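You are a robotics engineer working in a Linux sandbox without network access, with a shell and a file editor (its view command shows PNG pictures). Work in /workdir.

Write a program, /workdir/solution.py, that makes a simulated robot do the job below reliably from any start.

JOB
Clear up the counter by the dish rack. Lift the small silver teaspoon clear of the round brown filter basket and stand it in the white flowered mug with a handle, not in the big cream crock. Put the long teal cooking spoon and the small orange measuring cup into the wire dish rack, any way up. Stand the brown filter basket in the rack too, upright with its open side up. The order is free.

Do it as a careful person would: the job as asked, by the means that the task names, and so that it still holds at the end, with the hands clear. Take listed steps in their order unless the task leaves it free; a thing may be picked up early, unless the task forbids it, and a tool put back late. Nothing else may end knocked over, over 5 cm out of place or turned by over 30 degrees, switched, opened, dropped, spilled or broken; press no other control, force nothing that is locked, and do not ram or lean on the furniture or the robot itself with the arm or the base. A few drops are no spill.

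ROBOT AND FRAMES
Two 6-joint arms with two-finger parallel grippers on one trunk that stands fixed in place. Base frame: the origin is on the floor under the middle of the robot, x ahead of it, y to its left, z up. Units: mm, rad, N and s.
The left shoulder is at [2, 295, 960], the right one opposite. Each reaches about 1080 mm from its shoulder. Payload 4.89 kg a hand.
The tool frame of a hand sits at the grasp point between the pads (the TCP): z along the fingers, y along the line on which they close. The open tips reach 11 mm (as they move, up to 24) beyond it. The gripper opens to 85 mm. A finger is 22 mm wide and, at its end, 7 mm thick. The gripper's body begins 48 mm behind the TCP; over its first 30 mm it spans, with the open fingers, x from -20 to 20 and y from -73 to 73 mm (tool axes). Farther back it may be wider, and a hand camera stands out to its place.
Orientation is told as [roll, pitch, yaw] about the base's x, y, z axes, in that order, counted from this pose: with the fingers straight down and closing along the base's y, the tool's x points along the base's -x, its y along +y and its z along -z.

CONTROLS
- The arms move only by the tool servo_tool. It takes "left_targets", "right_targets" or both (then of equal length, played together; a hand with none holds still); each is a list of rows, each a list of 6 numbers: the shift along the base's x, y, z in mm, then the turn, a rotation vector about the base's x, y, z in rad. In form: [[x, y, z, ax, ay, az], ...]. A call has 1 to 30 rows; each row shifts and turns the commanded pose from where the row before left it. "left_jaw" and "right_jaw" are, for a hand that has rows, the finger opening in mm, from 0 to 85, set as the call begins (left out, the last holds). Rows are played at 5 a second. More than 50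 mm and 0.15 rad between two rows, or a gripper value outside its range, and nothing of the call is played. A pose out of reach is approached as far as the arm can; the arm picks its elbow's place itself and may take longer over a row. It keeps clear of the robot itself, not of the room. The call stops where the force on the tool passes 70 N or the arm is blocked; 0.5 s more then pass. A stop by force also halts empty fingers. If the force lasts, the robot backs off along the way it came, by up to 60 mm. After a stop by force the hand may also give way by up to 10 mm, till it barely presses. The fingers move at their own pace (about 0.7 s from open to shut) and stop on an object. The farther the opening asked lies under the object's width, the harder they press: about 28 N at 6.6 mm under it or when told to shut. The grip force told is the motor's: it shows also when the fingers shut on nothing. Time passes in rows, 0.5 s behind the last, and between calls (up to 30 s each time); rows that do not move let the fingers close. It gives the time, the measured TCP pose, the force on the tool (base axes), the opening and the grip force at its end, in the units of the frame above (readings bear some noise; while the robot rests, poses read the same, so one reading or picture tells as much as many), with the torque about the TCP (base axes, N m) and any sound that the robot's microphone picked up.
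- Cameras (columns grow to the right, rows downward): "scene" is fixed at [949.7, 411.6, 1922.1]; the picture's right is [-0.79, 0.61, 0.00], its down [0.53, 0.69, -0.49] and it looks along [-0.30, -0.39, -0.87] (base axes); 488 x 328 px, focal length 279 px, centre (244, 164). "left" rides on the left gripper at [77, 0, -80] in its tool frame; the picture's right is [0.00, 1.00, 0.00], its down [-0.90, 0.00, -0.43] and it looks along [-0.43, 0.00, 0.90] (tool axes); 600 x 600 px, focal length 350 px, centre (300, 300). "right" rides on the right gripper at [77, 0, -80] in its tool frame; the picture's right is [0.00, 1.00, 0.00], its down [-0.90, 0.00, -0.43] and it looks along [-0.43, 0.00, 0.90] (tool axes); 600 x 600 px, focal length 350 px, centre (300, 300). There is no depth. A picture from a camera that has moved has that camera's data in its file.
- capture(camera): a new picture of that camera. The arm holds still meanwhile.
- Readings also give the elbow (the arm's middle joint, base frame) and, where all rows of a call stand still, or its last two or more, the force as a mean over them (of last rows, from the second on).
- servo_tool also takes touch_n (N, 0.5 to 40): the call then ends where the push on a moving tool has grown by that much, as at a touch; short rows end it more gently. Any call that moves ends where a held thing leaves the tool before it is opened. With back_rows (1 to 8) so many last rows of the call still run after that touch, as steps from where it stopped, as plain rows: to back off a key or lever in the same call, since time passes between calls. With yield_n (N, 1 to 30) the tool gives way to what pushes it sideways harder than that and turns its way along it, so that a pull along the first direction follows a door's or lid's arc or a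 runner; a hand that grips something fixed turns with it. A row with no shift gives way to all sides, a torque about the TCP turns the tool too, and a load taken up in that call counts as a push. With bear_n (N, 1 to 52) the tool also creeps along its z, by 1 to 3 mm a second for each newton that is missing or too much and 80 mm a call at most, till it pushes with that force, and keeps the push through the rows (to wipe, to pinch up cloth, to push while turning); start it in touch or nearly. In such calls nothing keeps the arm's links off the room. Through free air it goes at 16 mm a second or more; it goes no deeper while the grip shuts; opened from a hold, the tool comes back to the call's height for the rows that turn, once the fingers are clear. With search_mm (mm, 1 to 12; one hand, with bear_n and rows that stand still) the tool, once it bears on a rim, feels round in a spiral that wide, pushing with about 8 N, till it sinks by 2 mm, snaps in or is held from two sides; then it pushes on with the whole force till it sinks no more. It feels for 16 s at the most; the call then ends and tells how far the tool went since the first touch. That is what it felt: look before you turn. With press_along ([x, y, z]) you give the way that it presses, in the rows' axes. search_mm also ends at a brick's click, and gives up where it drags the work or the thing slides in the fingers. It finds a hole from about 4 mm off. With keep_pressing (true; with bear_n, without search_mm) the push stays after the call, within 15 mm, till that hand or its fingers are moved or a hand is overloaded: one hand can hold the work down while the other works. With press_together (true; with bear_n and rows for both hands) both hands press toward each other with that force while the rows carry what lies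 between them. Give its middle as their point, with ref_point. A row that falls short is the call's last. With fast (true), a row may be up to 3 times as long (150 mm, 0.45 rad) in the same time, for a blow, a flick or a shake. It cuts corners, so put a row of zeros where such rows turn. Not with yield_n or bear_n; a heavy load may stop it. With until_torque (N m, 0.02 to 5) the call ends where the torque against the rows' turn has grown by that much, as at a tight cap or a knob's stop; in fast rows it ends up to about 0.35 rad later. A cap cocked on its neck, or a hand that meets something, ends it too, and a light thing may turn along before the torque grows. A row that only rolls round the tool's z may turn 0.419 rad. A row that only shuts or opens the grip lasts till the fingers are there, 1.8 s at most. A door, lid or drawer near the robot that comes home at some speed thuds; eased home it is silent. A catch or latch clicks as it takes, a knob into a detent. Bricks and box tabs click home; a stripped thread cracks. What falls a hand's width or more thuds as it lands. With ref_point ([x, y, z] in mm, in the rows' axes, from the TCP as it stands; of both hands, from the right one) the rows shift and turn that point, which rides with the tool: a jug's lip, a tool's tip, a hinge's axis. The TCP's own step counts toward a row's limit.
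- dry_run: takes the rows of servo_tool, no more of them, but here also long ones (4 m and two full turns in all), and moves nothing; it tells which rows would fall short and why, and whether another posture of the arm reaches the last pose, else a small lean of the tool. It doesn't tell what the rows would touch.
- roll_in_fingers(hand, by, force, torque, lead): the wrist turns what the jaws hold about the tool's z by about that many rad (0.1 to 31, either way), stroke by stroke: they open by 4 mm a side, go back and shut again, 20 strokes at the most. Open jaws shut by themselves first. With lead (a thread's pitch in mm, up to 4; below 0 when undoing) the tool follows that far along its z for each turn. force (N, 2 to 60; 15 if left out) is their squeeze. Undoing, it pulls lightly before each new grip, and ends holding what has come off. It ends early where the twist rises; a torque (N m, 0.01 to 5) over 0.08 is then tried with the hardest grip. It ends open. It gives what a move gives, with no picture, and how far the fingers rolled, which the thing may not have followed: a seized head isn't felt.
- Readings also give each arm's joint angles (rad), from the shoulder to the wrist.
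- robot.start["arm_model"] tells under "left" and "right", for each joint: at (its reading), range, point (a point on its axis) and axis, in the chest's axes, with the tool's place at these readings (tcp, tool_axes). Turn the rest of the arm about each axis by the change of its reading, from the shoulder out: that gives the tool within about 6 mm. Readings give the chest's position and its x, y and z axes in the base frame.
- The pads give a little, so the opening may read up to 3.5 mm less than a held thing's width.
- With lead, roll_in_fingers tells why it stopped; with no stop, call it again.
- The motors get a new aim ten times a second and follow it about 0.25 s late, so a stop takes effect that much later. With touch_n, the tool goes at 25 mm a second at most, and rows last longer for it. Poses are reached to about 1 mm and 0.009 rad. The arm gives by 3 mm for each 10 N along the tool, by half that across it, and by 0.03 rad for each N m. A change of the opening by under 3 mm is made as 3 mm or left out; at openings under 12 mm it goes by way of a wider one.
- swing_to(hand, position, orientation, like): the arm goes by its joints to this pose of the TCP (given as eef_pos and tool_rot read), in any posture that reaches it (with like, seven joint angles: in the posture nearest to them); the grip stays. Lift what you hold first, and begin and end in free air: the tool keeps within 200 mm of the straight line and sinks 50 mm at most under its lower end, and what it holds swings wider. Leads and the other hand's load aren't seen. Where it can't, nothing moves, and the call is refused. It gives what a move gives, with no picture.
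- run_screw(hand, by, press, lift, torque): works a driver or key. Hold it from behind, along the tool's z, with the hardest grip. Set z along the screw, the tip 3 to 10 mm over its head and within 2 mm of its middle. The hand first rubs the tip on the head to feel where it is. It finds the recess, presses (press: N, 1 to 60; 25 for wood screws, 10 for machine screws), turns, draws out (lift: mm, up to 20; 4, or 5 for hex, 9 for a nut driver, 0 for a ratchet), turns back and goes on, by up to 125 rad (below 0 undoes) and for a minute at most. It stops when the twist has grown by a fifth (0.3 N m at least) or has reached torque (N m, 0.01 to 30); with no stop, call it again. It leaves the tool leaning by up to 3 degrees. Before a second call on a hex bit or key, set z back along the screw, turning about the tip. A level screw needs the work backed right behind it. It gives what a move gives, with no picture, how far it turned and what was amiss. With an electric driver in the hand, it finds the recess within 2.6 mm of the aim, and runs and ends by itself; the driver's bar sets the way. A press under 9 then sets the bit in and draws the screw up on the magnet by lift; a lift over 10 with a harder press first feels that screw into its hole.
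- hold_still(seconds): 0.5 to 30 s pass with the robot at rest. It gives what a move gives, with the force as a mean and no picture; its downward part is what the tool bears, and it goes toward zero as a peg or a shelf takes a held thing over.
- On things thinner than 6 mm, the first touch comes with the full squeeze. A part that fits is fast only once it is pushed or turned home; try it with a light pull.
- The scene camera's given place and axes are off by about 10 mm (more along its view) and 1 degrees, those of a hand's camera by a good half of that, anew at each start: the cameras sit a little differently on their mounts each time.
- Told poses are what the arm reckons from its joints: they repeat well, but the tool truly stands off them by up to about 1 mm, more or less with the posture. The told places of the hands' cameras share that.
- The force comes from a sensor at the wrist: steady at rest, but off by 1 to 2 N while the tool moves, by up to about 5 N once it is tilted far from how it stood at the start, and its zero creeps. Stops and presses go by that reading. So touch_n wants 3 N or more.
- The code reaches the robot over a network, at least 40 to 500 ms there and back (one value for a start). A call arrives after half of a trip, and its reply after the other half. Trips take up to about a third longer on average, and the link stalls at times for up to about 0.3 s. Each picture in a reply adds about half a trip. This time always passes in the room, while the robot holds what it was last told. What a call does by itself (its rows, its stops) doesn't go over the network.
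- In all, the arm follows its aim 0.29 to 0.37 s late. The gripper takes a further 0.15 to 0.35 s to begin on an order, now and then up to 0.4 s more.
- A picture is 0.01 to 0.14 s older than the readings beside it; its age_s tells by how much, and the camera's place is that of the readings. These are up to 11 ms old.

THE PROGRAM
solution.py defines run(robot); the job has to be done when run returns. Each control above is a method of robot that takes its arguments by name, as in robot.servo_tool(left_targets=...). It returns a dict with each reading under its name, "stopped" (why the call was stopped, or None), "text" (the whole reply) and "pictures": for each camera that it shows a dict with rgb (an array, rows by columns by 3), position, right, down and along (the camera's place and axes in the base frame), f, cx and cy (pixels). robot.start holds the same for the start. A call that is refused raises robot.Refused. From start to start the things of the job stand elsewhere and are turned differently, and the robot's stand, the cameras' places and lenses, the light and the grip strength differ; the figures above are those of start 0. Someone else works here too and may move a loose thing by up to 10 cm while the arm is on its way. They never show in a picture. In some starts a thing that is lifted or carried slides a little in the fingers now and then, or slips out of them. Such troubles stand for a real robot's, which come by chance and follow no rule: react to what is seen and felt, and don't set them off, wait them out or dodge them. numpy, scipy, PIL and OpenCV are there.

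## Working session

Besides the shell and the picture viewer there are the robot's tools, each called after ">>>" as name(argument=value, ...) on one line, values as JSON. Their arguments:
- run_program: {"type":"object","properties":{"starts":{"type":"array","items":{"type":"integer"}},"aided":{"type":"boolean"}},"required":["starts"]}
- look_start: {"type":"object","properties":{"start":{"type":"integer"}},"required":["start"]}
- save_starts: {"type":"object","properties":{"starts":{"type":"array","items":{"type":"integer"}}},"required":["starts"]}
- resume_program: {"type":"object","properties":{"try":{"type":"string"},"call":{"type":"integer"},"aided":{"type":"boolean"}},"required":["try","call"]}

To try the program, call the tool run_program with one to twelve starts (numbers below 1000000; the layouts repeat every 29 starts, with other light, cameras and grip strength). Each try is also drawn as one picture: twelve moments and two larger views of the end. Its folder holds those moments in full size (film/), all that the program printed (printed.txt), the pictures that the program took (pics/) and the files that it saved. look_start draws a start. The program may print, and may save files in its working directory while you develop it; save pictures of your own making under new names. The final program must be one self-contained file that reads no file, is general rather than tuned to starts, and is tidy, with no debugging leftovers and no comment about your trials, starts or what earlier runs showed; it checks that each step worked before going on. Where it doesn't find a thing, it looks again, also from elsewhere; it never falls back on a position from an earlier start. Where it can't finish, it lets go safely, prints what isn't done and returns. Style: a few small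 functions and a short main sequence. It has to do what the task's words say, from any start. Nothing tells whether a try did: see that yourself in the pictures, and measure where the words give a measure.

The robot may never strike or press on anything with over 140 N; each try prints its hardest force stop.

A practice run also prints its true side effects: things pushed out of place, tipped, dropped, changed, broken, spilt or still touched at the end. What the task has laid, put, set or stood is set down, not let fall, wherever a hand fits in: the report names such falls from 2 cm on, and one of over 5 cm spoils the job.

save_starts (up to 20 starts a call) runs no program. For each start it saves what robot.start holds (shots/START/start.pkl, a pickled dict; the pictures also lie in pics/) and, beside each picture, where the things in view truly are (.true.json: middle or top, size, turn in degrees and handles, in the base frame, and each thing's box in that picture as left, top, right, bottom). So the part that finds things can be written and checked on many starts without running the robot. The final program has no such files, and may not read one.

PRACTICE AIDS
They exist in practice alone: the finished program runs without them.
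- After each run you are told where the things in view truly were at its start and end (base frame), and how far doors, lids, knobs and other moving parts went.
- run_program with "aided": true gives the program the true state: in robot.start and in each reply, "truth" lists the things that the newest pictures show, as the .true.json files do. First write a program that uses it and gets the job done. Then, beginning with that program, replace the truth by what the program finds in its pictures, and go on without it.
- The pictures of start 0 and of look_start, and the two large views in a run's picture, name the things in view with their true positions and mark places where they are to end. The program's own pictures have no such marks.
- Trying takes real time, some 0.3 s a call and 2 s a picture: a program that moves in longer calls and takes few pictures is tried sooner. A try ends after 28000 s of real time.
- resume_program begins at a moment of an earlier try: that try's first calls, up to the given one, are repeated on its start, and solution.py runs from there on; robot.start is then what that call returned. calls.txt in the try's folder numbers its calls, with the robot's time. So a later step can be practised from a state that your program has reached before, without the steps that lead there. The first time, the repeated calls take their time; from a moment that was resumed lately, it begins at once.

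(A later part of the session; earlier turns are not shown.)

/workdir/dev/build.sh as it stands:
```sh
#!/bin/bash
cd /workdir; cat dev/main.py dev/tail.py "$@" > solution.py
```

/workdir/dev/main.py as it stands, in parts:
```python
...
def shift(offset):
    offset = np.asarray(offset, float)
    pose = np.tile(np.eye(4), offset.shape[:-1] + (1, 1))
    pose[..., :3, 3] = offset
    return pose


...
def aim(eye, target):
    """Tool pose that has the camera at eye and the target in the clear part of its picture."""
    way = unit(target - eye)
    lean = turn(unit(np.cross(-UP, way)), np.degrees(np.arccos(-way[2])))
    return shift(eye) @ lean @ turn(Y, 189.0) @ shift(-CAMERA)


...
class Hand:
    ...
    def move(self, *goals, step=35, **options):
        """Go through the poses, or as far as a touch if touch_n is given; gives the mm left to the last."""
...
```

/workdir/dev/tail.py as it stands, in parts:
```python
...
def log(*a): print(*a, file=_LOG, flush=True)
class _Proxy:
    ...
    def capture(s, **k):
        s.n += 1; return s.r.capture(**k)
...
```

>>> run_program(starts=[0,9])

```text
start 0: the program ran to its end; ended at 1230 s after 542 calls; force stops 0; side effects: cooking spoon on the floor; cooking spoon was dropped, not set down; cooking spoon was let fall 88 cm into its place; picture: runs/009_start0/film.png
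truly, at the start (base frame, mm): teaspoon middle [860.0, -141.0, 969.0], turned 180.0 degrees; mug middle [795.0, -367.0, 948.0], turned 134.0 degrees; cooking spoon middle [695.0, 97.0, 911.0], turned -177.0 degrees; dish rack top [905.0, 135.0, 911.0], turned 180.0 degrees; coffee filter basket middle [860.0, -140.0, 933.0], turned 180.0 degrees; quarter cup measure middle [659.0, -188.0, 918.0], turned 90.0 degrees
truly, at the end (base frame, mm): teaspoon middle [829.0, 66.0, 981.0], turned 156.0 degrees; mug middle [795.0, -367.0, 948.0], turned 134.0 degrees; cooking spoon middle [498.0, 18.0, 16.0], turned 91.0 degrees; dish rack top [905.0, 135.0, 911.0], turned -180.0 degrees; coffee filter basket middle [828.0, 74.0, 945.0], turned 161.0 degrees; quarter cup measure middle [915.0, 121.0, 930.0], turned 108.0 degrees
truly, parts that move: glass cupboard left door turns from 0 (shut) to 95 (open) degrees: 0 at the start, 0 to 0 on the way, 0 at the end
cooking spoon: it slipped out of the fingers
cooking spoon: it or its place was not found
cooking spoon: it or its place was not found
cooking spoon: it or its place was not found
cooking spoon: it or its place was not found
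measuring cup: it is no longer where it was
measuring cup: it is no longer where it was
measuring cup: it is no longer where it was
teaspoon: no hand can get at it
teaspoon: the fingers did not get hold of it
teaspoon: the fingers did not get hold of it
teaspoon: the fingers did not get hold of it
teaspoon: it is no longer where it was
not done: cooking spoon, teaspoon

start 9: the program ran to its end; ended at 1043 s after 358 calls; force stops 0; side effects: none; picture: runs/009_start9/film.png
truly, at the start (base frame, mm): teaspoon middle [910.0, -191.0, 969.0], turned 180.0 degrees; mug middle [890.0, -414.0, 948.0], turned 107.0 degrees; cooking spoon middle [745.0, 47.0, 911.0], turned -177.0 degrees; dish rack top [955.0, 85.0, 911.0], turned 180.0 degrees; coffee filter basket middle [910.0, -190.0, 933.0], turned 180.0 degrees; quarter cup measure middle [719.0, -271.0, 918.0], turned 127.0 degrees
truly, at the end (base frame, mm): teaspoon middle [895.0, 6.0, 982.0], turned -155.0 degrees; mug middle [890.0, -414.0, 948.0], turned 107.0 degrees; cooking spoon middle [961.0, 118.0, 923.0], turned 122.0 degrees; dish rack top [955.0, 85.0, 911.0], turned 180.0 degrees; coffee filter basket middle [881.0, 23.0, 950.0], turned -163.0 degrees; quarter cup measure middle [967.0, 47.0, 930.0], turned -165.0 degrees
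truly, parts that move: glass cupboard left door turns from 0 (shut) to 95 (open) degrees: 0 at the start, 0 to 0 on the way, 0 at the end; towel drawer slides from 0 (shut) to 402 (open) mm: -0 at the start, -0 to -0 on the way, -0 at the end
teaspoon: the fingers did not get hold of it
teaspoon: the fingers did not get hold of it
teaspoon: there is no free way
teaspoon: no hand can get at it
teaspoon: there is no free way
filter basket: there is no free way
filter basket: the fingers did not get hold of it
measuring cup: it or its place was not found
measuring cup: it or its place was not found
measuring cup: there is no free way
measuring cup: it or its place was not found
not done: measuring cup, teaspoon
```

```bash
cd /workdir; head -95 runs/009_start0/log.txt | cut -c1-200
```

```text
  1 l 5  1.7 [ 539.5  250.3 1249.9   -0.2   18.    -0.3] F [0.5, 0.1, 0.3] w 85.0 0.1 
  3 l 10  4.7 [ 540.8  180.  1210.1   22.    -4.1   60.3] F [0.0, 0.8, -0.3] w 85.0 0.0 
  5 l 19  9.4 [ 540.   320.2 1210.1  -21.6   -4.3  -60. ] F [0.5, -0.3, 0.7] w 85.0 0.1 
  7 l 10  12.3 [ 500.5  310.9 1289.7   -6.4  -17.     0.2] F [-0.1, 0.2, 0.3] w 85.0 0.0 
  9 l 4  14.1 [ 589.8  189.5 1220.7    5.4  -22.1   -0.2] F [-0.7, 0.1, 0.1] w 85.0 0.1 
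  11 l 3  15.6 [ 620.1  249.9 1180.2   -0.1   -8.1    0.2] F [-0.6, 0.3, -0.1] w 85.0 0.0 
fit_mount (array([-4.3,  5.5,  2.4, -0.7, -0.2, -1.2]), np.int64(1230)) t 3.0
  13 l 5  19.7 [ 479.6  310.5 1229.8   -0.2  -10.1    0.2] F [-0.3, -0.1, 0.3] w 85.0 0.0 
       m dish rack 7 1.0 [942.9 130.9 900. ] [0.0, 0.0, 1.0] 0.56
find_rack [942.9 130.9 900.   -0.5   0.    0. ] t 4.6
  14 r 5  23.0 [ 539.3 -249.9 1250.3   -0.    18.3    0.1] F [0.0, 0.9, 0.0] w 85.0 0.1 
  16 r 10  26.0 [ 540.6 -319.5 1210.    22.2   -4.    60. ] F [-0.4, -0.6, 2.8] w 85.0 0.0 
  18 r 19  30.7 [ 540.3 -181.1 1209.5  -22.2   -4.   -60.3] F [-0.4, 0.1, -1.0] w 85.0 0.1 
  20 r 10  33.7 [ 500.5 -190.  1290.3   -6.   -16.9    0.1] F [0.4, -0.1, 0.1] w 85.0 0.1 
  22 r 4  35.4 [ 589.9 -310.6 1220.2    5.1  -22.2   -0. ] F [-1.5, -0.6, 2.4] w 85.0 0.0 
  24 r 3  37.0 [ 619.6 -249.3 1179.    -0.3   -7.9    0.2] F [-0.5, -0.6, 1.2] w 85.0 0.0 
fit_mount (array([-2.1, -2.4,  0.5,  0.3,  0.7, -0.3]), np.int64(2472)) t 2.7
  26 r 5  40.6 [ 480.6 -310.4 1229.9    0.1  -10.2   -0.1] F [-0.6, -0.3, 0.1] w 85.0 0.1 
  27 l 10  43.4 [ 739.3  240.9 1201.   -22.8  -15.8   -2. ] F [-0.5, -0.2, 0.9] w 85.0 0.2 
  29 l 5  45.4 [ 773.5  152.9 1187.8   -6.5  -11.6   -0.7] F [-0.2, 0.0, 0.1] w 85.0 0.0 
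  31 l 6  47.5 [ 695.6   46.8 1209.6   13.5  -23.4    1.2] F [-0.4, 0.6, -0.4] w 85.0 0.2 
  33 l 12  50.9 [ 478.6  309.4 1229.5   -0.2   -9.9    0.1] F [0.1, -0.3, 0.0] w 85.0 0.1 
  34 r 10  53.8 [ 690.2 -185.7 1204.4  -22.1  -18.    -1.8] F [0.2, -0.4, -0.5] w 85.0 0.2 
  36 r 6  55.9 [ 740.9 -315.4 1222.3    3.1   -8.6    0.5] F [-0.7, -0.3, 1.0] w 85.0 0.2 
  38 r 6  58.1 [ 706.6 -435.5 1201.8   26.6  -14.7    1.9] F [-0.1, -0.2, 3.6] w 85.0 0.2 
  40 r 10  61.0 [ 480.5 -310.  1229.3    0.1  -10.    -0.2] F [-0.1, 0.0, 1.4] w 85.0 0.0 
       m dish rack 6 1.0 [946.  130.4 900. ] [0.0, 0.0, 1.0] 0.52
       m mug 6 1.0 [ 809.4 -382.8  947.5] [0.0, 0.0, 1.0] 0.64
       m mug 6 1.0 [ 809.4 -382.8  947.5] [0.0, 0.0, 1.0] 0.64
       m filter basket 6 1.0 [ 860.4 -143.2  932.4] [-0.04, -0.02, 1.0] 0.49
       m filter basket 6 1.0 [ 859.2 -143.2  933. ] [-0.03, -0.01, 1.0] 0.49
       m measuring cup 6 1.0 [ 660.1 -189.9  918.3] [-0.04, -0.02, 1.0] 0.71
       m measuring cup 6 1.0 [ 660.3 -189.9  918.5] [-0.05, -0.02, 1.0] 0.71
       m cooking spoon 6 1.0 [693.7  95.4 912.2] [-0.05, 1.0, -0.0] 0.68
       m cooking spoon 6 1.0 [693.8  95.3 912.1] [-0.06, 1.0, -0.0] 0.68
       m teaspoon 6 1.0 [ 823.8 -382.5  977. ] [-0.52, 0.04, 0.85] 0.46
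       m teaspoon 6 1.0 [ 823.9 -382.5  977. ] [-0.53, 0.04, 0.85] 0.46
       m dish rack 6 1.0 [946.  130.4 900. ] [0.0, 0.0, 1.0] 0.52
       m mug 6 1.0 [ 809.4 -382.8  947.5] [0.0, 0.0, 1.0] 0.64
       m filter basket 6 1.0 [ 859.2 -143.2  933. ] [-0.03, -0.01, 1.0] 0.49
       m measuring cup 6 1.0 [ 660.3 -189.9  918.5] [-0.05, -0.02, 1.0] 0.71
       m cooking spoon 6 1.0 [693.8  95.3 912.1] [-0.06, 1.0, -0.0] 0.68
       m teaspoon 6 1.0 [ 823.9 -382.5  977. ] [-0.53, 0.04, 0.85] 0.46
survey 
     dish rack [946.  130.4 900.   -0.2   0.    0. ] 0.52
     mug [ 809.4 -382.8  947.5  -45.6    0.   180. ] 0.64
     filter basket [ 859.2 -143.2  933.   197.7    1.8  180. ] 0.49
     measuring cup [ 660.3 -189.9  918.5   25.4   -3.3    0. ] 0.71
     cooking spoon [693.8  95.3 912.1  93.2  90.2 188. ] 0.68
     teaspoon [ 823.9 -382.5  977.   175.9   31.8  -25.6] 0.46 t 13.2
plan_grasp ('left', 'cooking spoon', 36, array([689.3,  86.2, 927.3,  -3.1, -18.3, -87.4])) t 1.5
  41 l 1 {'left_jaw': 21} 77.3 [ 479.4  309.6 1228.9   -0.    -9.9    0.1] F [-0.3, 0.0, 0.3] w 21.3 0.1 
  42 l 15  81.1 [ 688.4   86.3 1074.3   -3.1  -18.4  -87.8] F [-0.1, -0.1, 0.4] w 21.3 0.1 
       m cooking spoon 7 4.0 [693.8  95.3 912.1] [-0.06, 1.0, -0.0] 0.5
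       m cooking spoon 7 1.0 [693.4  95.7 912.2] [-0.05, 1.0, -0.01] 0.67
       m cooking spoon 1 3.0 [693.4  95.7 912.2] [-0.05, 1.0, -0.01] 0.56
  44 l 17 {'touch_n': 7} 87.2 [682.2  87.7 950.4  -3.4 -18.1 -87.2] F [-0.4, -0.2, 0.2] w 21.3 0.0 
  45 l 12 {'touch_n': 4} 90.5 [688.   86.5 932.1  -3.2 -18.3 -87.7] F [-0.5, -0.6, 0.6] w 21.3 0.2 stopped in row 12 (left hand): the force on the tool changed by as much as was asked; the 
  46 l 1 {'left_jaw': 0} 91.8 [687.9  86.6 932.   -3.2 -18.4 -87.7] F [-0.4, -0.3, 0.1] w 11.9 27.8 
  47 l 11  94.8 [ 578.6   85.9 1066.6   -3.   -18.4  -87.2] F [0.0, -0.2, -0.9] w 11.9 27.8 
pick_up [ 3.4 -1.5  0.1] t 0.3
plan_place [898.6 187.3 929.8  23.8 -11.5 -18.1] t 0.4
  48 l 13  97.1 [ 707.8  132.2 1067.6    9.   -15.1  -55.9] F [-0.4, 0.1, -0.1] w 0.0 21.7 stopped in row 7 (left hand): the held thing left the tool; the commanded pose is now the  heard: thud
set_down TROUBLE it slipped out of the fingers
  49 l 2  98.3 [ 707.5  132.3 1097.5    9.1  -15.2  -55.9] F [-0.6, 0.2, -0.4] w 0.0 21.5  heard: thud
  50 l 12  101.4 [ 479.4  309.8 1230.1   -0.2   -9.9   -0.2] F [0.2, -0.2, 0.1] w 0.0 21.0 
  51 l 10  104.2 [ 741.6  242.  1199.7  -22.9  -16.1   -1.4] F [-0.6, 0.1, 0.7] w 0.0 21.6 
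  53 l 5  106.3 [ 776.9  151.9 1187.5   -6.8  -11.5   -0.8] F [0.1, 0.1, 0.3] w 0.0 21.4 
  55 l 6  108.5 [ 698.    46.1 1210.5   13.8  -23.6    1.1] F [-0.5, 0.5, -0.5] w 0.0 21.7 
  57 l 12  111.8 [ 480.5  310.  1229.3    0.2   -9.9    0.2] F [-0.2, 0.0, 0.5] w 0.0 21.7 
  58 r 10  114.6 [ 693.9 -186.5 1203.2  -21.9  -18.1   -1.5] F [-0.3, 0.2, -0.8] w 85.0 0.1 
  60 r 6  116.7 [ 744.  -315.8 1223.5    2.9   -9.    -0.1] F [-0.1, -0.3, 1.6] w 85.0 0.2 
  62 r 6  118.9 [ 709.6 -436.6 1201.2   26.5  -14.7    2.2] F [-0.1, -0.2, 3.4] w 85.0 0.0 
  64 r 10  121.8 [ 480.4 -309.5 1229.6    0.    -9.8    0.1] F [0.1, -0.5, 1.0] w 85.0 0.1 
       m dish rack 6 1.0 [946.1 130.4 900. ] [0.0, 0.0, 1.0] 0.53
       m mug 6 1.0 [ 809.4 -382.5  947.5] [0.0, 0.0, 1.0] 0.64
       m mug 6 1.0 [ 809.4 -382.5  947.5] [0.0, 0.0, 1.0] 0.64
       m filter basket 6 1.0 [ 859.8 -143.   932.8] [-0.02, 0.0, 1.0] 0.49
       m filter basket 6 1.0 [ 859.6 -143.   932.9] [-0.02, 0.01, 1.0] 0.49
       m measuring cup 6 1.0 [ 660.6 -190.4  918.4] [-0.01, -0.02, 1.0] 0.72
       m measuring cup 6 1.0 [ 660.6 -190.4  918.4] [-0.01, -0.02, 1.0] 0.72
       m cooking spoon 6 1.0 [ 957.9 -344.4  909.2] [-0.03, 1.0, 0.01] 0.33
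       m cooking spoon 6 1.0 [ 957.1 -361.8  910.3] [0.04, -1.0, -0.06] 0.34
       m teaspoon 6 1.0 [ 825.6 -385.4  972.5] [-0.54, 0.01, 0.84] 0.47
       m teaspoon 6 1.0 [ 825.3 -386.1  972.2] [-0.55, -0.02, 0.83] 0.47
  65 l 10  137.7 [ 724.7  245.6 1181.2  -25.2  -20.2   -2.2] F [0.0, -0.5, 0.9] w 0.0 20.8 
  67 l 6  139.8 [ 740.4  137.1 1189.2   -3.6  -18.8   -0.3] F [-0.2, 0.4, 0.2] w 0.0 21.8 
  69 l 5  141.8 [ 688.7   69.2 1209.     9.8  -25.7    0.7] F [-0.7, 0.2, -0.4] w 0.0 21.6 
  71 l 12  145.2 [ 478.9  310.  1229.3   -0.2   -9.9    0.4] F [-0.1, 0.1, -0.5] w 0.0 21.0 
  72 r 9  147.7 [ 683.4 -213.5 1179.5  -18.3  -22.9   -1.5] F [-0.7, 0.0, 0.1] w 85.0 0.1 
  74 r 6  149.9 [ 713.8 -310.5 1203.7    2.2  -16.1    0. ] F [-0.4, -0.4, 1.5] w 85.0 0.1 
  76 r 6  152.0 [ 669.2 -415.1 1198.2   22.3  -22.5    2.2] F [-0.7, -0.7, 4.1] w 85.0 0.1 
  78 r 9  154.8 [ 479.8 -309.6 1229.1    0.   -10.    -0.4] F [0.0, -0.3, 1.0] w 85.0 0.0 
       m dish rack 12 1.0 [945.9 130.3 900. ] [0.0, 0.0, 1.0] 0.53
       m cooking spoon 12 1.0 [ 964.  -388.9  898.1] [-0.0, 1.0, 0.04] 0.32
```

View /workdir/runs/009_start0/film.png

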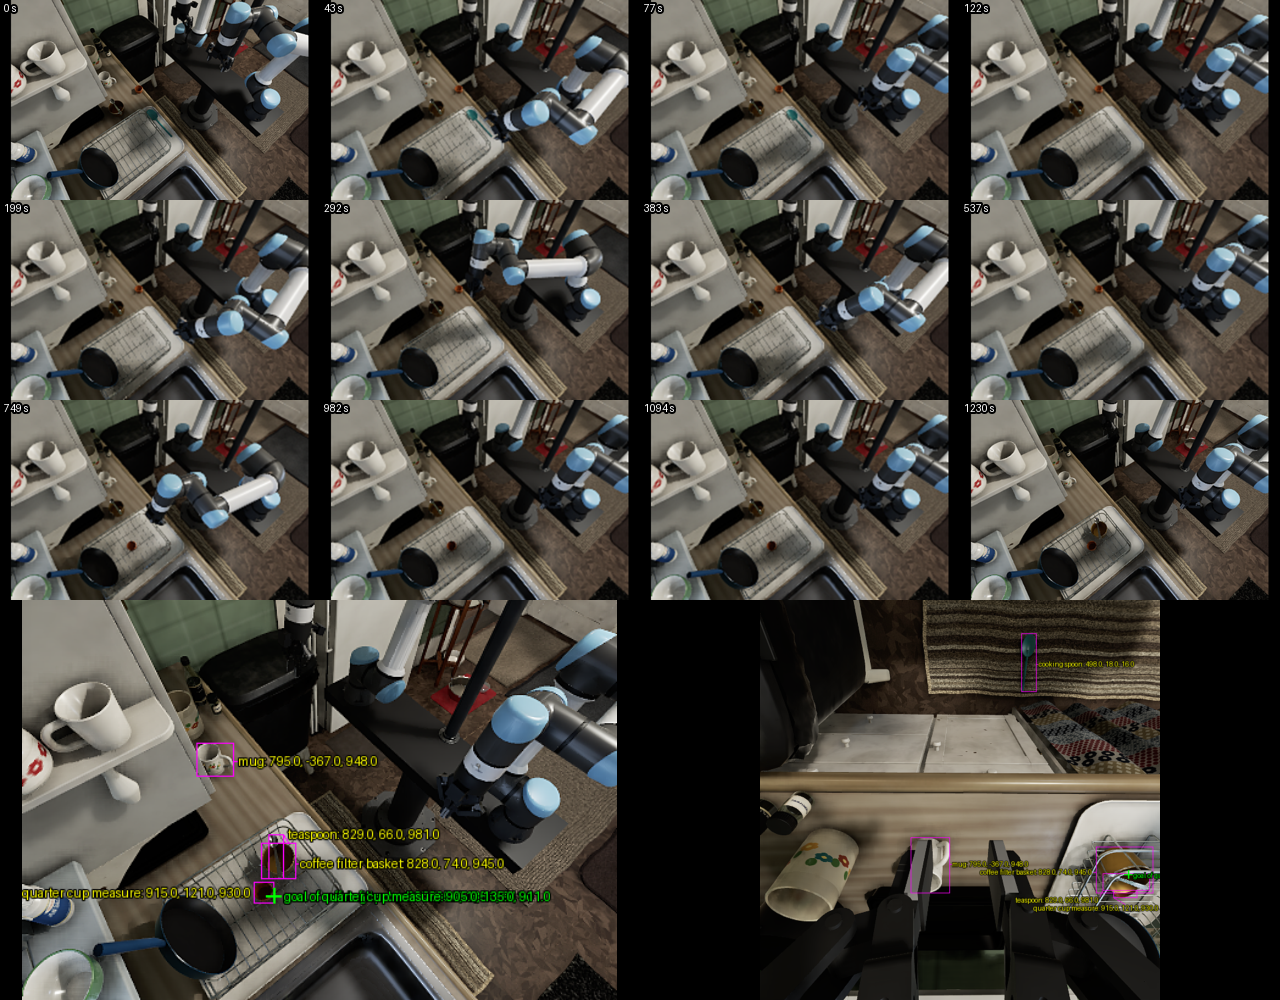

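```bash
cd /workdir; grep -n -A7 "plan_grasp ('right', 'measuring" runs/009_start0/log.txt | grep -v "m mug\|m dish" | cut -c1-170 | head -44; echo; grep -v "^       m\|^  [0-9]* [lr] [0-9]*  " runs/009_start9/log.txt | cut -c1-190 | head -64
```

```text
272:plan_grasp ('right', 'measuring cup', 36, array([ 666.1, -187.8,  930. ,  -11.6,   24.4,   25.5])) t 2.2
273-  191 r 1 {'right_jaw': 76} 411.5 [ 480.1 -310.3 1230.3    0.1  -10.1   -0.1] F [-0.2, -0.6, 0.7] w 76.3 0.1 
274-  192 r 10  414.3 [ 630.8 -187.7 1062.9  -11.7   24.6   25.6] F [0.3, 0.4, -1.5] w 76.3 0.1 
275-       m measuring cup 13 4.0 [ 660.7 -190.3  918.4] [-0.03, -0.02, 1.0] 0.58
276-       m measuring cup 13 1.0 [ 660.1 -190.4  918.3] [-0.02, -0.01, 1.0] 0.72
277-       m measuring cup 1 3.0 [ 660.1 -190.4  918.3] [-0.02, -0.01, 1.0] 0.0
278-pick_up TROUBLE it is no longer where it was
279-  194 r 2  416.0 [ 631.  -187.7 1092.9  -11.6   24.5   25.5] F [0.9, 0.1, -1.3] w 76.3 0.0 
--
322:plan_grasp ('right', 'measuring cup', 34, array([ 662.9, -197.2,  928.7,   35.4,   13. ,  -66.9])) t 2.2
323-  224 r 1 {'right_jaw': 76} 483.5 [ 480.6 -309.5 1229.9    0.2   -9.7    0.1] F [0.2, -0.4, 0.7] w 76.3 0.0 
324-  225 r 14  487.1 [ 663.  -197.  1063.7   35.4   13.1  -67. ] F [-0.4, -0.2, 3.0] w 76.3 0.1 
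325-       m measuring cup 13 4.0 [ 660.1 -189.7  918.4] [-0.02, -0.03, 1.0] 0.57
326-       m measuring cup 13 1.0 [ 659.9 -190.1  918.4] [-0.01, -0.02, 1.0] 0.72
327-       m measuring cup 1 3.0 [ 659.9 -190.1  918.4] [-0.01, -0.02, 1.0] 0.0
328-pick_up TROUBLE it is no longer where it was
329-  227 r 2  488.8 [ 662.7 -197.2 1094.2   35.4   13.1  -67. ] F [-0.4, -0.7, 2.4] w 76.3 0.0 
--
372:plan_grasp ('right', 'measuring cup', 31, array([ 666.2, -185.2,  928.9,  -25.3,   26.5,   42.4])) t 2.1
373-  257 r 1 {'right_jaw': 76} 556.8 [ 479.7 -310.5 1229.1    0.   -10.    -0. ] F [-0.1, 0.3, 1.0] w 76.3 0.1 
374-  258 r 11  559.7 [ 666.3 -185.2 1063.7  -25.7   26.5   42.7] F [0.8, 1.0, -2.2] w 76.3 0.1 
375-       m measuring cup 13 4.0 [ 660.5 -190.5  918.5] [-0.03, -0.01, 1.0] 0.58
376-       m measuring cup 13 1.0 [ 660.1 -190.4  918.3] [-0.02, -0.01, 1.0] 0.72
377-       m measuring cup 1 3.0 [ 660.1 -190.4  918.3] [-0.02, -0.01, 1.0] 0.0
378-pick_up TROUBLE it is no longer where it was
379-  260 r 2  561.4 [ 665.9 -185.3 1093.5  -25.6   26.6   42.6] F [1.2, 1.5, -3.0] w 76.3 0.1 
--
422:plan_grasp ('right', 'measuring cup', 12, array([ 652.3, -191.4,  928.3,    5.3,  -37.8,    7.4])) t 2.1
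423-  290 r 1 {'right_jaw': 76} 629.3 [ 479.5 -310.1 1229.7    0.    -9.9   -0. ] F [-0.2, 0.4, 1.3] w 76.3 0.1 
424-  291 r 10  632.1 [ 652.7 -191.  1062.8    5.2  -37.7    7.4] F [-0.9, 0.1, 3.6] w 76.3 0.1 
425-       m measuring cup 13 4.0 [ 660.2 -190.3  918.1] [-0.02, -0.01, 1.0] 0.57
426-       m measuring cup 13 1.0 [ 660.3 -190.1  918.4] [-0.02, -0.01, 1.0] 0.71
427-       m measuring cup 1 3.0 [ 660.3 -190.1  918.4] [-0.02, -0.01, 1.0] 0.62
428-  293 r 16 {'touch_n': 7} 638.2 [ 639.5 -193.9  946.3    5.3  -37.7    7.4] F [-0.8, 0.0, 3.0] w 76.3 0.1 
429-  294 r 11 {'touch_n': 4} 641.2 [ 652.5 -191.7  930.5    5.   -38.2    7.4] F [-0.8, -0.3, 3.3] w 75.9 0.1 

fit_mount (array([-6.5, -0.9,  0.9,  0.2, -0.3,  0. ]), np.int64(3066)) t 4.5
find_rack [994.4  85.6 900.    0.5   0.    0. ] t 6.1
fit_mount (array([  3.6,   0.4, -13.9,   0.2,  -0. ,   0.3]), np.int64(1781)) t 1.7
survey 
     dish rack [995.2  85.3 900.    1.4   0.    0. ] 0.53
     mug [ 898.7 -432.1  947.5  -70.8    0.   180. ] 0.56
     filter basket [ 910.4 -191.   933.9  169.1    1.4    0. ] 0.51
     measuring cup [ 720.1 -271.4  919.1  -45.4    1.5    0. ] 0.73
     cooking spoon [745.4  45.9 912.2  93.4  90.4 189. ] 0.66
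     teaspoon [ 929.8 -219.5  944.1  -67.5  114.3  133.9] 0.48 t 14.4
plan_grasp ('left', 'cooking spoon', 43, array([740.9,  35.6, 927.4,   1.2, -18.6,  93.6])) t 1.6
  41 l 1 {'left_jaw': 21} 93.3 [ 480.2  309.5 1229.8    0.1  -10.    -0.1] F [-0.1, -0.3, -0.7] w 20.9 0.0 
  44 l 17 {'touch_n': 7} 104.4 [733.4  35.1 950.6   1.2 -18.9  93.7] F [0.1, 0.0, 0.4] w 20.9 0.1 
  45 l 12 {'touch_n': 4} 107.9 [740.1  35.5 931.2   1.3 -18.6  93.4] F [0.8, 0.2, 1.1] w 20.9 0.1 stopped in row 12 (left hand): the force on the tool changed by as much as was asked; the 
  46 l 1 {'left_jaw': 0} 109.6 [740.   35.5 931.2   1.3 -18.6  93.4] F [0.1, 0.4, 0.4] w 12.0 43.2 
pick_up [ 2.5 -1.1 -0.2] t 0.3
plan_place [943.2 122.4 928.7 -22.5 -16.1  34.1] t 0.5
  49 l 16 {'touch_n': 7} 122.4 [942.8 122.8 951.2 -22.4 -16.3  34.2] F [-0.1, 0.9, -0.5] w 12.0 42.9 
  50 l 18 {'touch_n': 4} 125.3 [943.2 123.2 937.7 -22.7 -16.2  34.2] F [-0.1, 0.6, 0.3] w 12.0 43.2 stopped in row 10 (left hand): the force on the tool changed by as much as was asked; the 
  51 l 1 {'left_jaw': 21} 127.0 [943.3 122.9 938.8 -22.7 -16.2  34.2] F [-0.2, 0.4, 2.8] w 20.4 0.0 
set_down  t 0.1
survey 
     dish rack [995.3  86.  900.    0.9   0.    0. ] 0.53
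     mug [ 898.6 -431.9  947.5  109.2    0.     0. ] 0.55
     filter basket [ 910.5 -191.   933.8 -191.     1.3    0. ] 0.51
     measuring cup [ 720.  -271.3  918.9  -28.9    0.7    0. ] 0.74
     cooking spoon [960.6 117.7 919.3  34.4  90.9 192.2] 0.62
     teaspoon [ 891.8 -202.9  985.6   63.4  120.1  223.6] 0.48 t 14.5
plan_grasp ('right', 'measuring cup', 20, array([ 714.5, -265.4,  929. ,  -28.4,  -26.4,  -46.7])) t 2.2
  69 r 1 {'right_jaw': 76} 179.6 [ 479.1 -310.2 1230.1    0.2   -9.9    0. ] F [0.0, 0.5, 0.3] w 76.4 0.0 
  72 r 16 {'touch_n': 7} 189.5 [ 705.9 -254.8  947.4  -28.4  -26.2  -46.6] F [0.6, 1.5, 0.5] w 76.4 0.1 
  73 r 12 {'touch_n': 4} 192.9 [ 715.5 -264.9  929.7  -28.2  -26.5  -46.8] F [0.6, 1.7, 0.5] w 76.4 0.0 
  74 r 1 {'right_jaw': 0} 195.5 [ 715.4 -264.9  930.   -28.2  -26.5  -46.8] F [1.0, 1.7, 3.2] w 52.8 42.8 
pick_up [0.3 0.4 0.4] t 0.3
plan_place [959.3  44.6 939.9  13.9 -36.8  20.3] t 0.8
  77 r 16 {'touch_n': 7} 209.1 [960.   44.9 962.6  13.8 -37.   20.3] F [-0.5, 2.0, 0.1] w 52.8 42.7 
  78 r 18 {'touch_n': 4} 212.8 [960.3  45.1 941.9  13.9 -36.9  20.3] F [-1.7, 2.0, 0.7] w 52.8 43.4 stopped in row 14 (right hand): the force on the tool changed by as much as was asked; the
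  79 r 1 {'right_jaw': 76} 214.7 [960.3  45.1 942.   13.9 -36.9  20.3] F [-1.7, 1.8, 0.0] w 76.4 0.1 
set_down  t 0.1
survey 
     dish rack [994.2  84.4 900.    0.3   0.    0. ] 0.52
     mug [ 898.8 -431.9  947.5  -70.7    0.   180. ] 0.55
     filter basket [ 910.  -191.   934.4  111.3    0.1    0. ] 0.51
     measuring cup [967.1  44.6 930.6 -67.9  -0.4 180. ] 0.61
     cooking spoon [960.9 117.8 919.5  34.4  90.9 192.4] 0.62
     teaspoon [ 893.  -201.6  991.4 -113.5   63.2  -44.5] 0.48 t 15.4
plan_grasp ('right', 'teaspoon', 13, array([ 864.6, -263.2, 1027.4,   49.1,  -29.4,  -71.7])) t 3.5
  96 r 1 {'right_jaw': 26} 268.6 [ 480.2 -309.9 1229.5   -0.1  -10.2   -0.1] F [1.0, 0.5, 0.5] w 26.0 0.0 
  99 r 6 {'touch_n': 7} 276.2 [ 855.  -278.8 1040.8   49.3  -29.2  -71.7] F [-2.2, 1.4, 0.2] w 26.0 0.1 
  100 r 11 {'touch_n': 4} 279.4 [ 864.  -263.4 1028.4   49.4  -29.2  -71.7] F [-1.9, 1.2, -0.3] w 26.0 0.0 
  101 r 1 {'right_jaw': 0} 281.1 [ 863.9 -263.5 1028.4   49.1  -29.6  -72.1] F [-2.3, 1.4, -0.5] w 0.0 34.1 
  102 r 1 {'right_jaw': 26} 282.7 [ 863.9 -263.5 1028.3   49.1  -29.6  -72.1] F [-2.2, 1.7, -0.3] w 26.0 0.1 
pick_up TROUBLE the fingers did not get hold of it
survey 
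     dish rack [994.4  85.3 900.    0.7   0.    0. ] 0.51
     mug [ 898.6 -431.7  947.5  109.3    0.     0. ] 0.57
     filter basket [ 910.5 -191.1  933.8  125.9    0.6    0. ] 0.51
     measuring cup [ 967.    44.7  930.6 -160.9    0.1  180. ] 0.60
     cooking spoon [960.9 117.6 919.1  34.3  91.  192.6] 0.62
     teaspoon [ 895.6 -200.2  988.6 -113.4   62.9  -44.1] 0.49 t 15.9
plan_grasp ('right', 'teaspoon', 13, array([ 868.1, -262.9, 1023.9,   55.8,  -26.1,  -68.3])) t 3.7
  119 r 1 {'right_jaw': 26} 335.0 [ 480.3 -309.9 1230.     0.    -9.8   -0. ] F [0.5, -0.2, 0.0] w 26.0 0.1 
  122 r 7 {'touch_n': 7} 342.8 [ 857.4 -281.8 1038.6   55.6  -26.5  -68.5] F [-1.9, 0.9, -0.5] w 26.0 0.1 
  123 r 12 {'touch_n': 4} 346.2 [ 866.8 -264.  1027.5   55.9  -26.2  -68.7] F [-2.2, 1.3, -0.7] w 26.0 0.1 
```

```bash
cd /workdir; ls -la --time-style=full-iso runs/009_start0 runs/009_start9 | cut -c24-; ls runs/009_start9/pics/*.png | wc -l; head -60 runs/009_start0/calls.txt | tail -22 | cut -c1-150
```

```text
nt      4096 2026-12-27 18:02:42.315911474 +0000 .
nt      4096 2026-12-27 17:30:32.123840927 +0000 ..
nt     11780 1970-01-01 00:00:00.000000000 +0000 calls.txt
nt      4096 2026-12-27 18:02:42.243911471 +0000 film
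nt   1680111 1970-01-01 00:00:00.000000000 +0000 film.png
nt     63671 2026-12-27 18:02:17.351910561 +0000 log.txt
nt     20480 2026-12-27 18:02:07.794010225 +0000 pics
nt       597 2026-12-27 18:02:17.355910561 +0000 printed.txt
nt     39134 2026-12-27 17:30:32.131604255 +0000 solution.py
nt 115557896 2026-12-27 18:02:17.195910555 +0000 surveys.pkl



nt     4096 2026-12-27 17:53:54.747892191 +0000 .
nt     4096 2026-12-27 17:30:32.123840927 +0000 ..
nt     7697 1970-01-01 00:00:00.000000000 +0000 calls.txt
nt     4096 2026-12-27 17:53:54.679892189 +0000 film
nt  1628167 1970-01-01 00:00:00.000000000 +0000 film.png
nt    52214 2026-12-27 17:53:22.475891012 +0000 log.txt
nt    12288 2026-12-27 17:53:11.558566197 +0000 pics
nt      475 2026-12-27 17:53:22.475891012 +0000 printed.txt
nt    39134 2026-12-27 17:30:31.571619418 +0000 solution.py
nt 70828862 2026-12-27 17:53:22.303891006 +0000 surveys.pkl
135
39 58.2 s capture
40 61.0 s servo_tool
41 77.3 s servo_tool
42 81.1 s servo_tool
43 81.2 s capture
44 87.2 s servo_tool
45 90.5 s servo_tool
46 91.8 s servo_tool
47 94.8 s servo_tool
48 97.1 s servo_tool
49 98.3 s servo_tool
50 101.4 s servo_tool
51 104.2 s servo_tool
52 104.5 s capture
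53 106.3 s servo_tool
54 106.4 s capture
55 108.5 s servo_tool
56 108.6 s capture
57 111.8 s servo_tool
58 114.6 s servo_tool
59 114.7 s capture
60 116.7 s servo_tool
```

```bash
cd /workdir; cat > /tmp/x.py <<'E'

def run(robot):
    r=_Proxy(robot); L=Hand(r,'left'); R=Hand(r,'right')
    def tr():
        T={t['name']:t for t in robot.capture(camera='right')['truth']}; t=T.get('cooking spoon')
        log('truth',t and (t['centre'],t['yaw'],t['tilt'],t['foot_top_z']))
    R.move(aim(np.array([640,-170,1010.]),np.array([690,90,950.])))
    tr()
    L.move(shift([-5,0,40])@L.pose,step=20); tr()
    for i in range(14):
        L.move(shift([0,0,(-1)**i*20])@L.pose,L.pose,shift([0,0,(-1)**i*10])@L.pose,step=10)
        if i%2: tr()
        if L.width<1: break
E
dev/build.sh /tmp/x.py
```

```text
(no output)
```

>>> resume_program(try="runs/009_start0", call=46, aided=true)

```text
start 0: the program crashed; ended at 111 s after 12 calls; force stops 0; side effects: cooking spoon was let fall 4 cm into its place; picture: runs/010_start0/film.png
truly, at the start (base frame, mm): teaspoon middle [860.0, -141.0, 969.0], turned 180.0 degrees; mug middle [795.0, -367.0, 948.0], turned 134.0 degrees; cooking spoon middle [695.0, 97.0, 911.0], turned -177.0 degrees; dish rack top [905.0, 135.0, 911.0], turned 180.0 degrees; coffee filter basket middle [860.0, -140.0, 933.0], turned 180.0 degrees; quarter cup measure middle [659.0, -188.0, 918.0], turned 90.0 degrees
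truly, at the end (base frame, mm): teaspoon middle [860.0, -141.0, 969.0], turned 180.0 degrees; mug middle [795.0, -367.0, 948.0], turned 134.0 degrees; cooking spoon middle [701.0, 97.0, 911.0], turned -180.0 degrees; dish rack top [905.0, 135.0, 911.0], turned -180.0 degrees; coffee filter basket middle [860.0, -140.0, 933.0], turned 180.0 degrees; quarter cup measure middle [659.0, -188.0, 918.0], turned 90.0 degrees; drain board middle [915.0, 135.0, 908.0], turned -180.0 degrees; dish rack middle [945.0, 135.0, 962.0], turned -180.0 degrees; towel drawer middle [914.0, -216.0, 719.0], slid to -0.0 (shut 0.0, open 402.0)
truly, parts that move: glass cupboard left door turns from 0 (shut) to 95 (open) degrees: 0 at the start, 0 to 0 on the way, 0 at the end; towel drawer slides from 0 (shut) to 402 (open) mm: -0 at the start, -0 to -0 on the way, -0 at the end
Traceback (most recent call last):
  File "solution.py", line 810, in run
    L.move(shift([0,0,(-1)**i*20])@L.pose,L.pose,shift([0,0,(-1)**i*10])@L.pose,step=10)
    ~~~~~~^^^^^^^^^^^^^^^^^^^^^^^^^^^^^^^^^^^^^^^^^^^^^^^^^^^^^^^^^^^^^^^^^^^^^^^^^^^^^^
  File "solution.py", line 549, in move
    raise Trouble(stop)
<run_path>.Trouble: stopped in row 7 (left hand): the held thing left the tool; the commanded pose is now the measured one
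```

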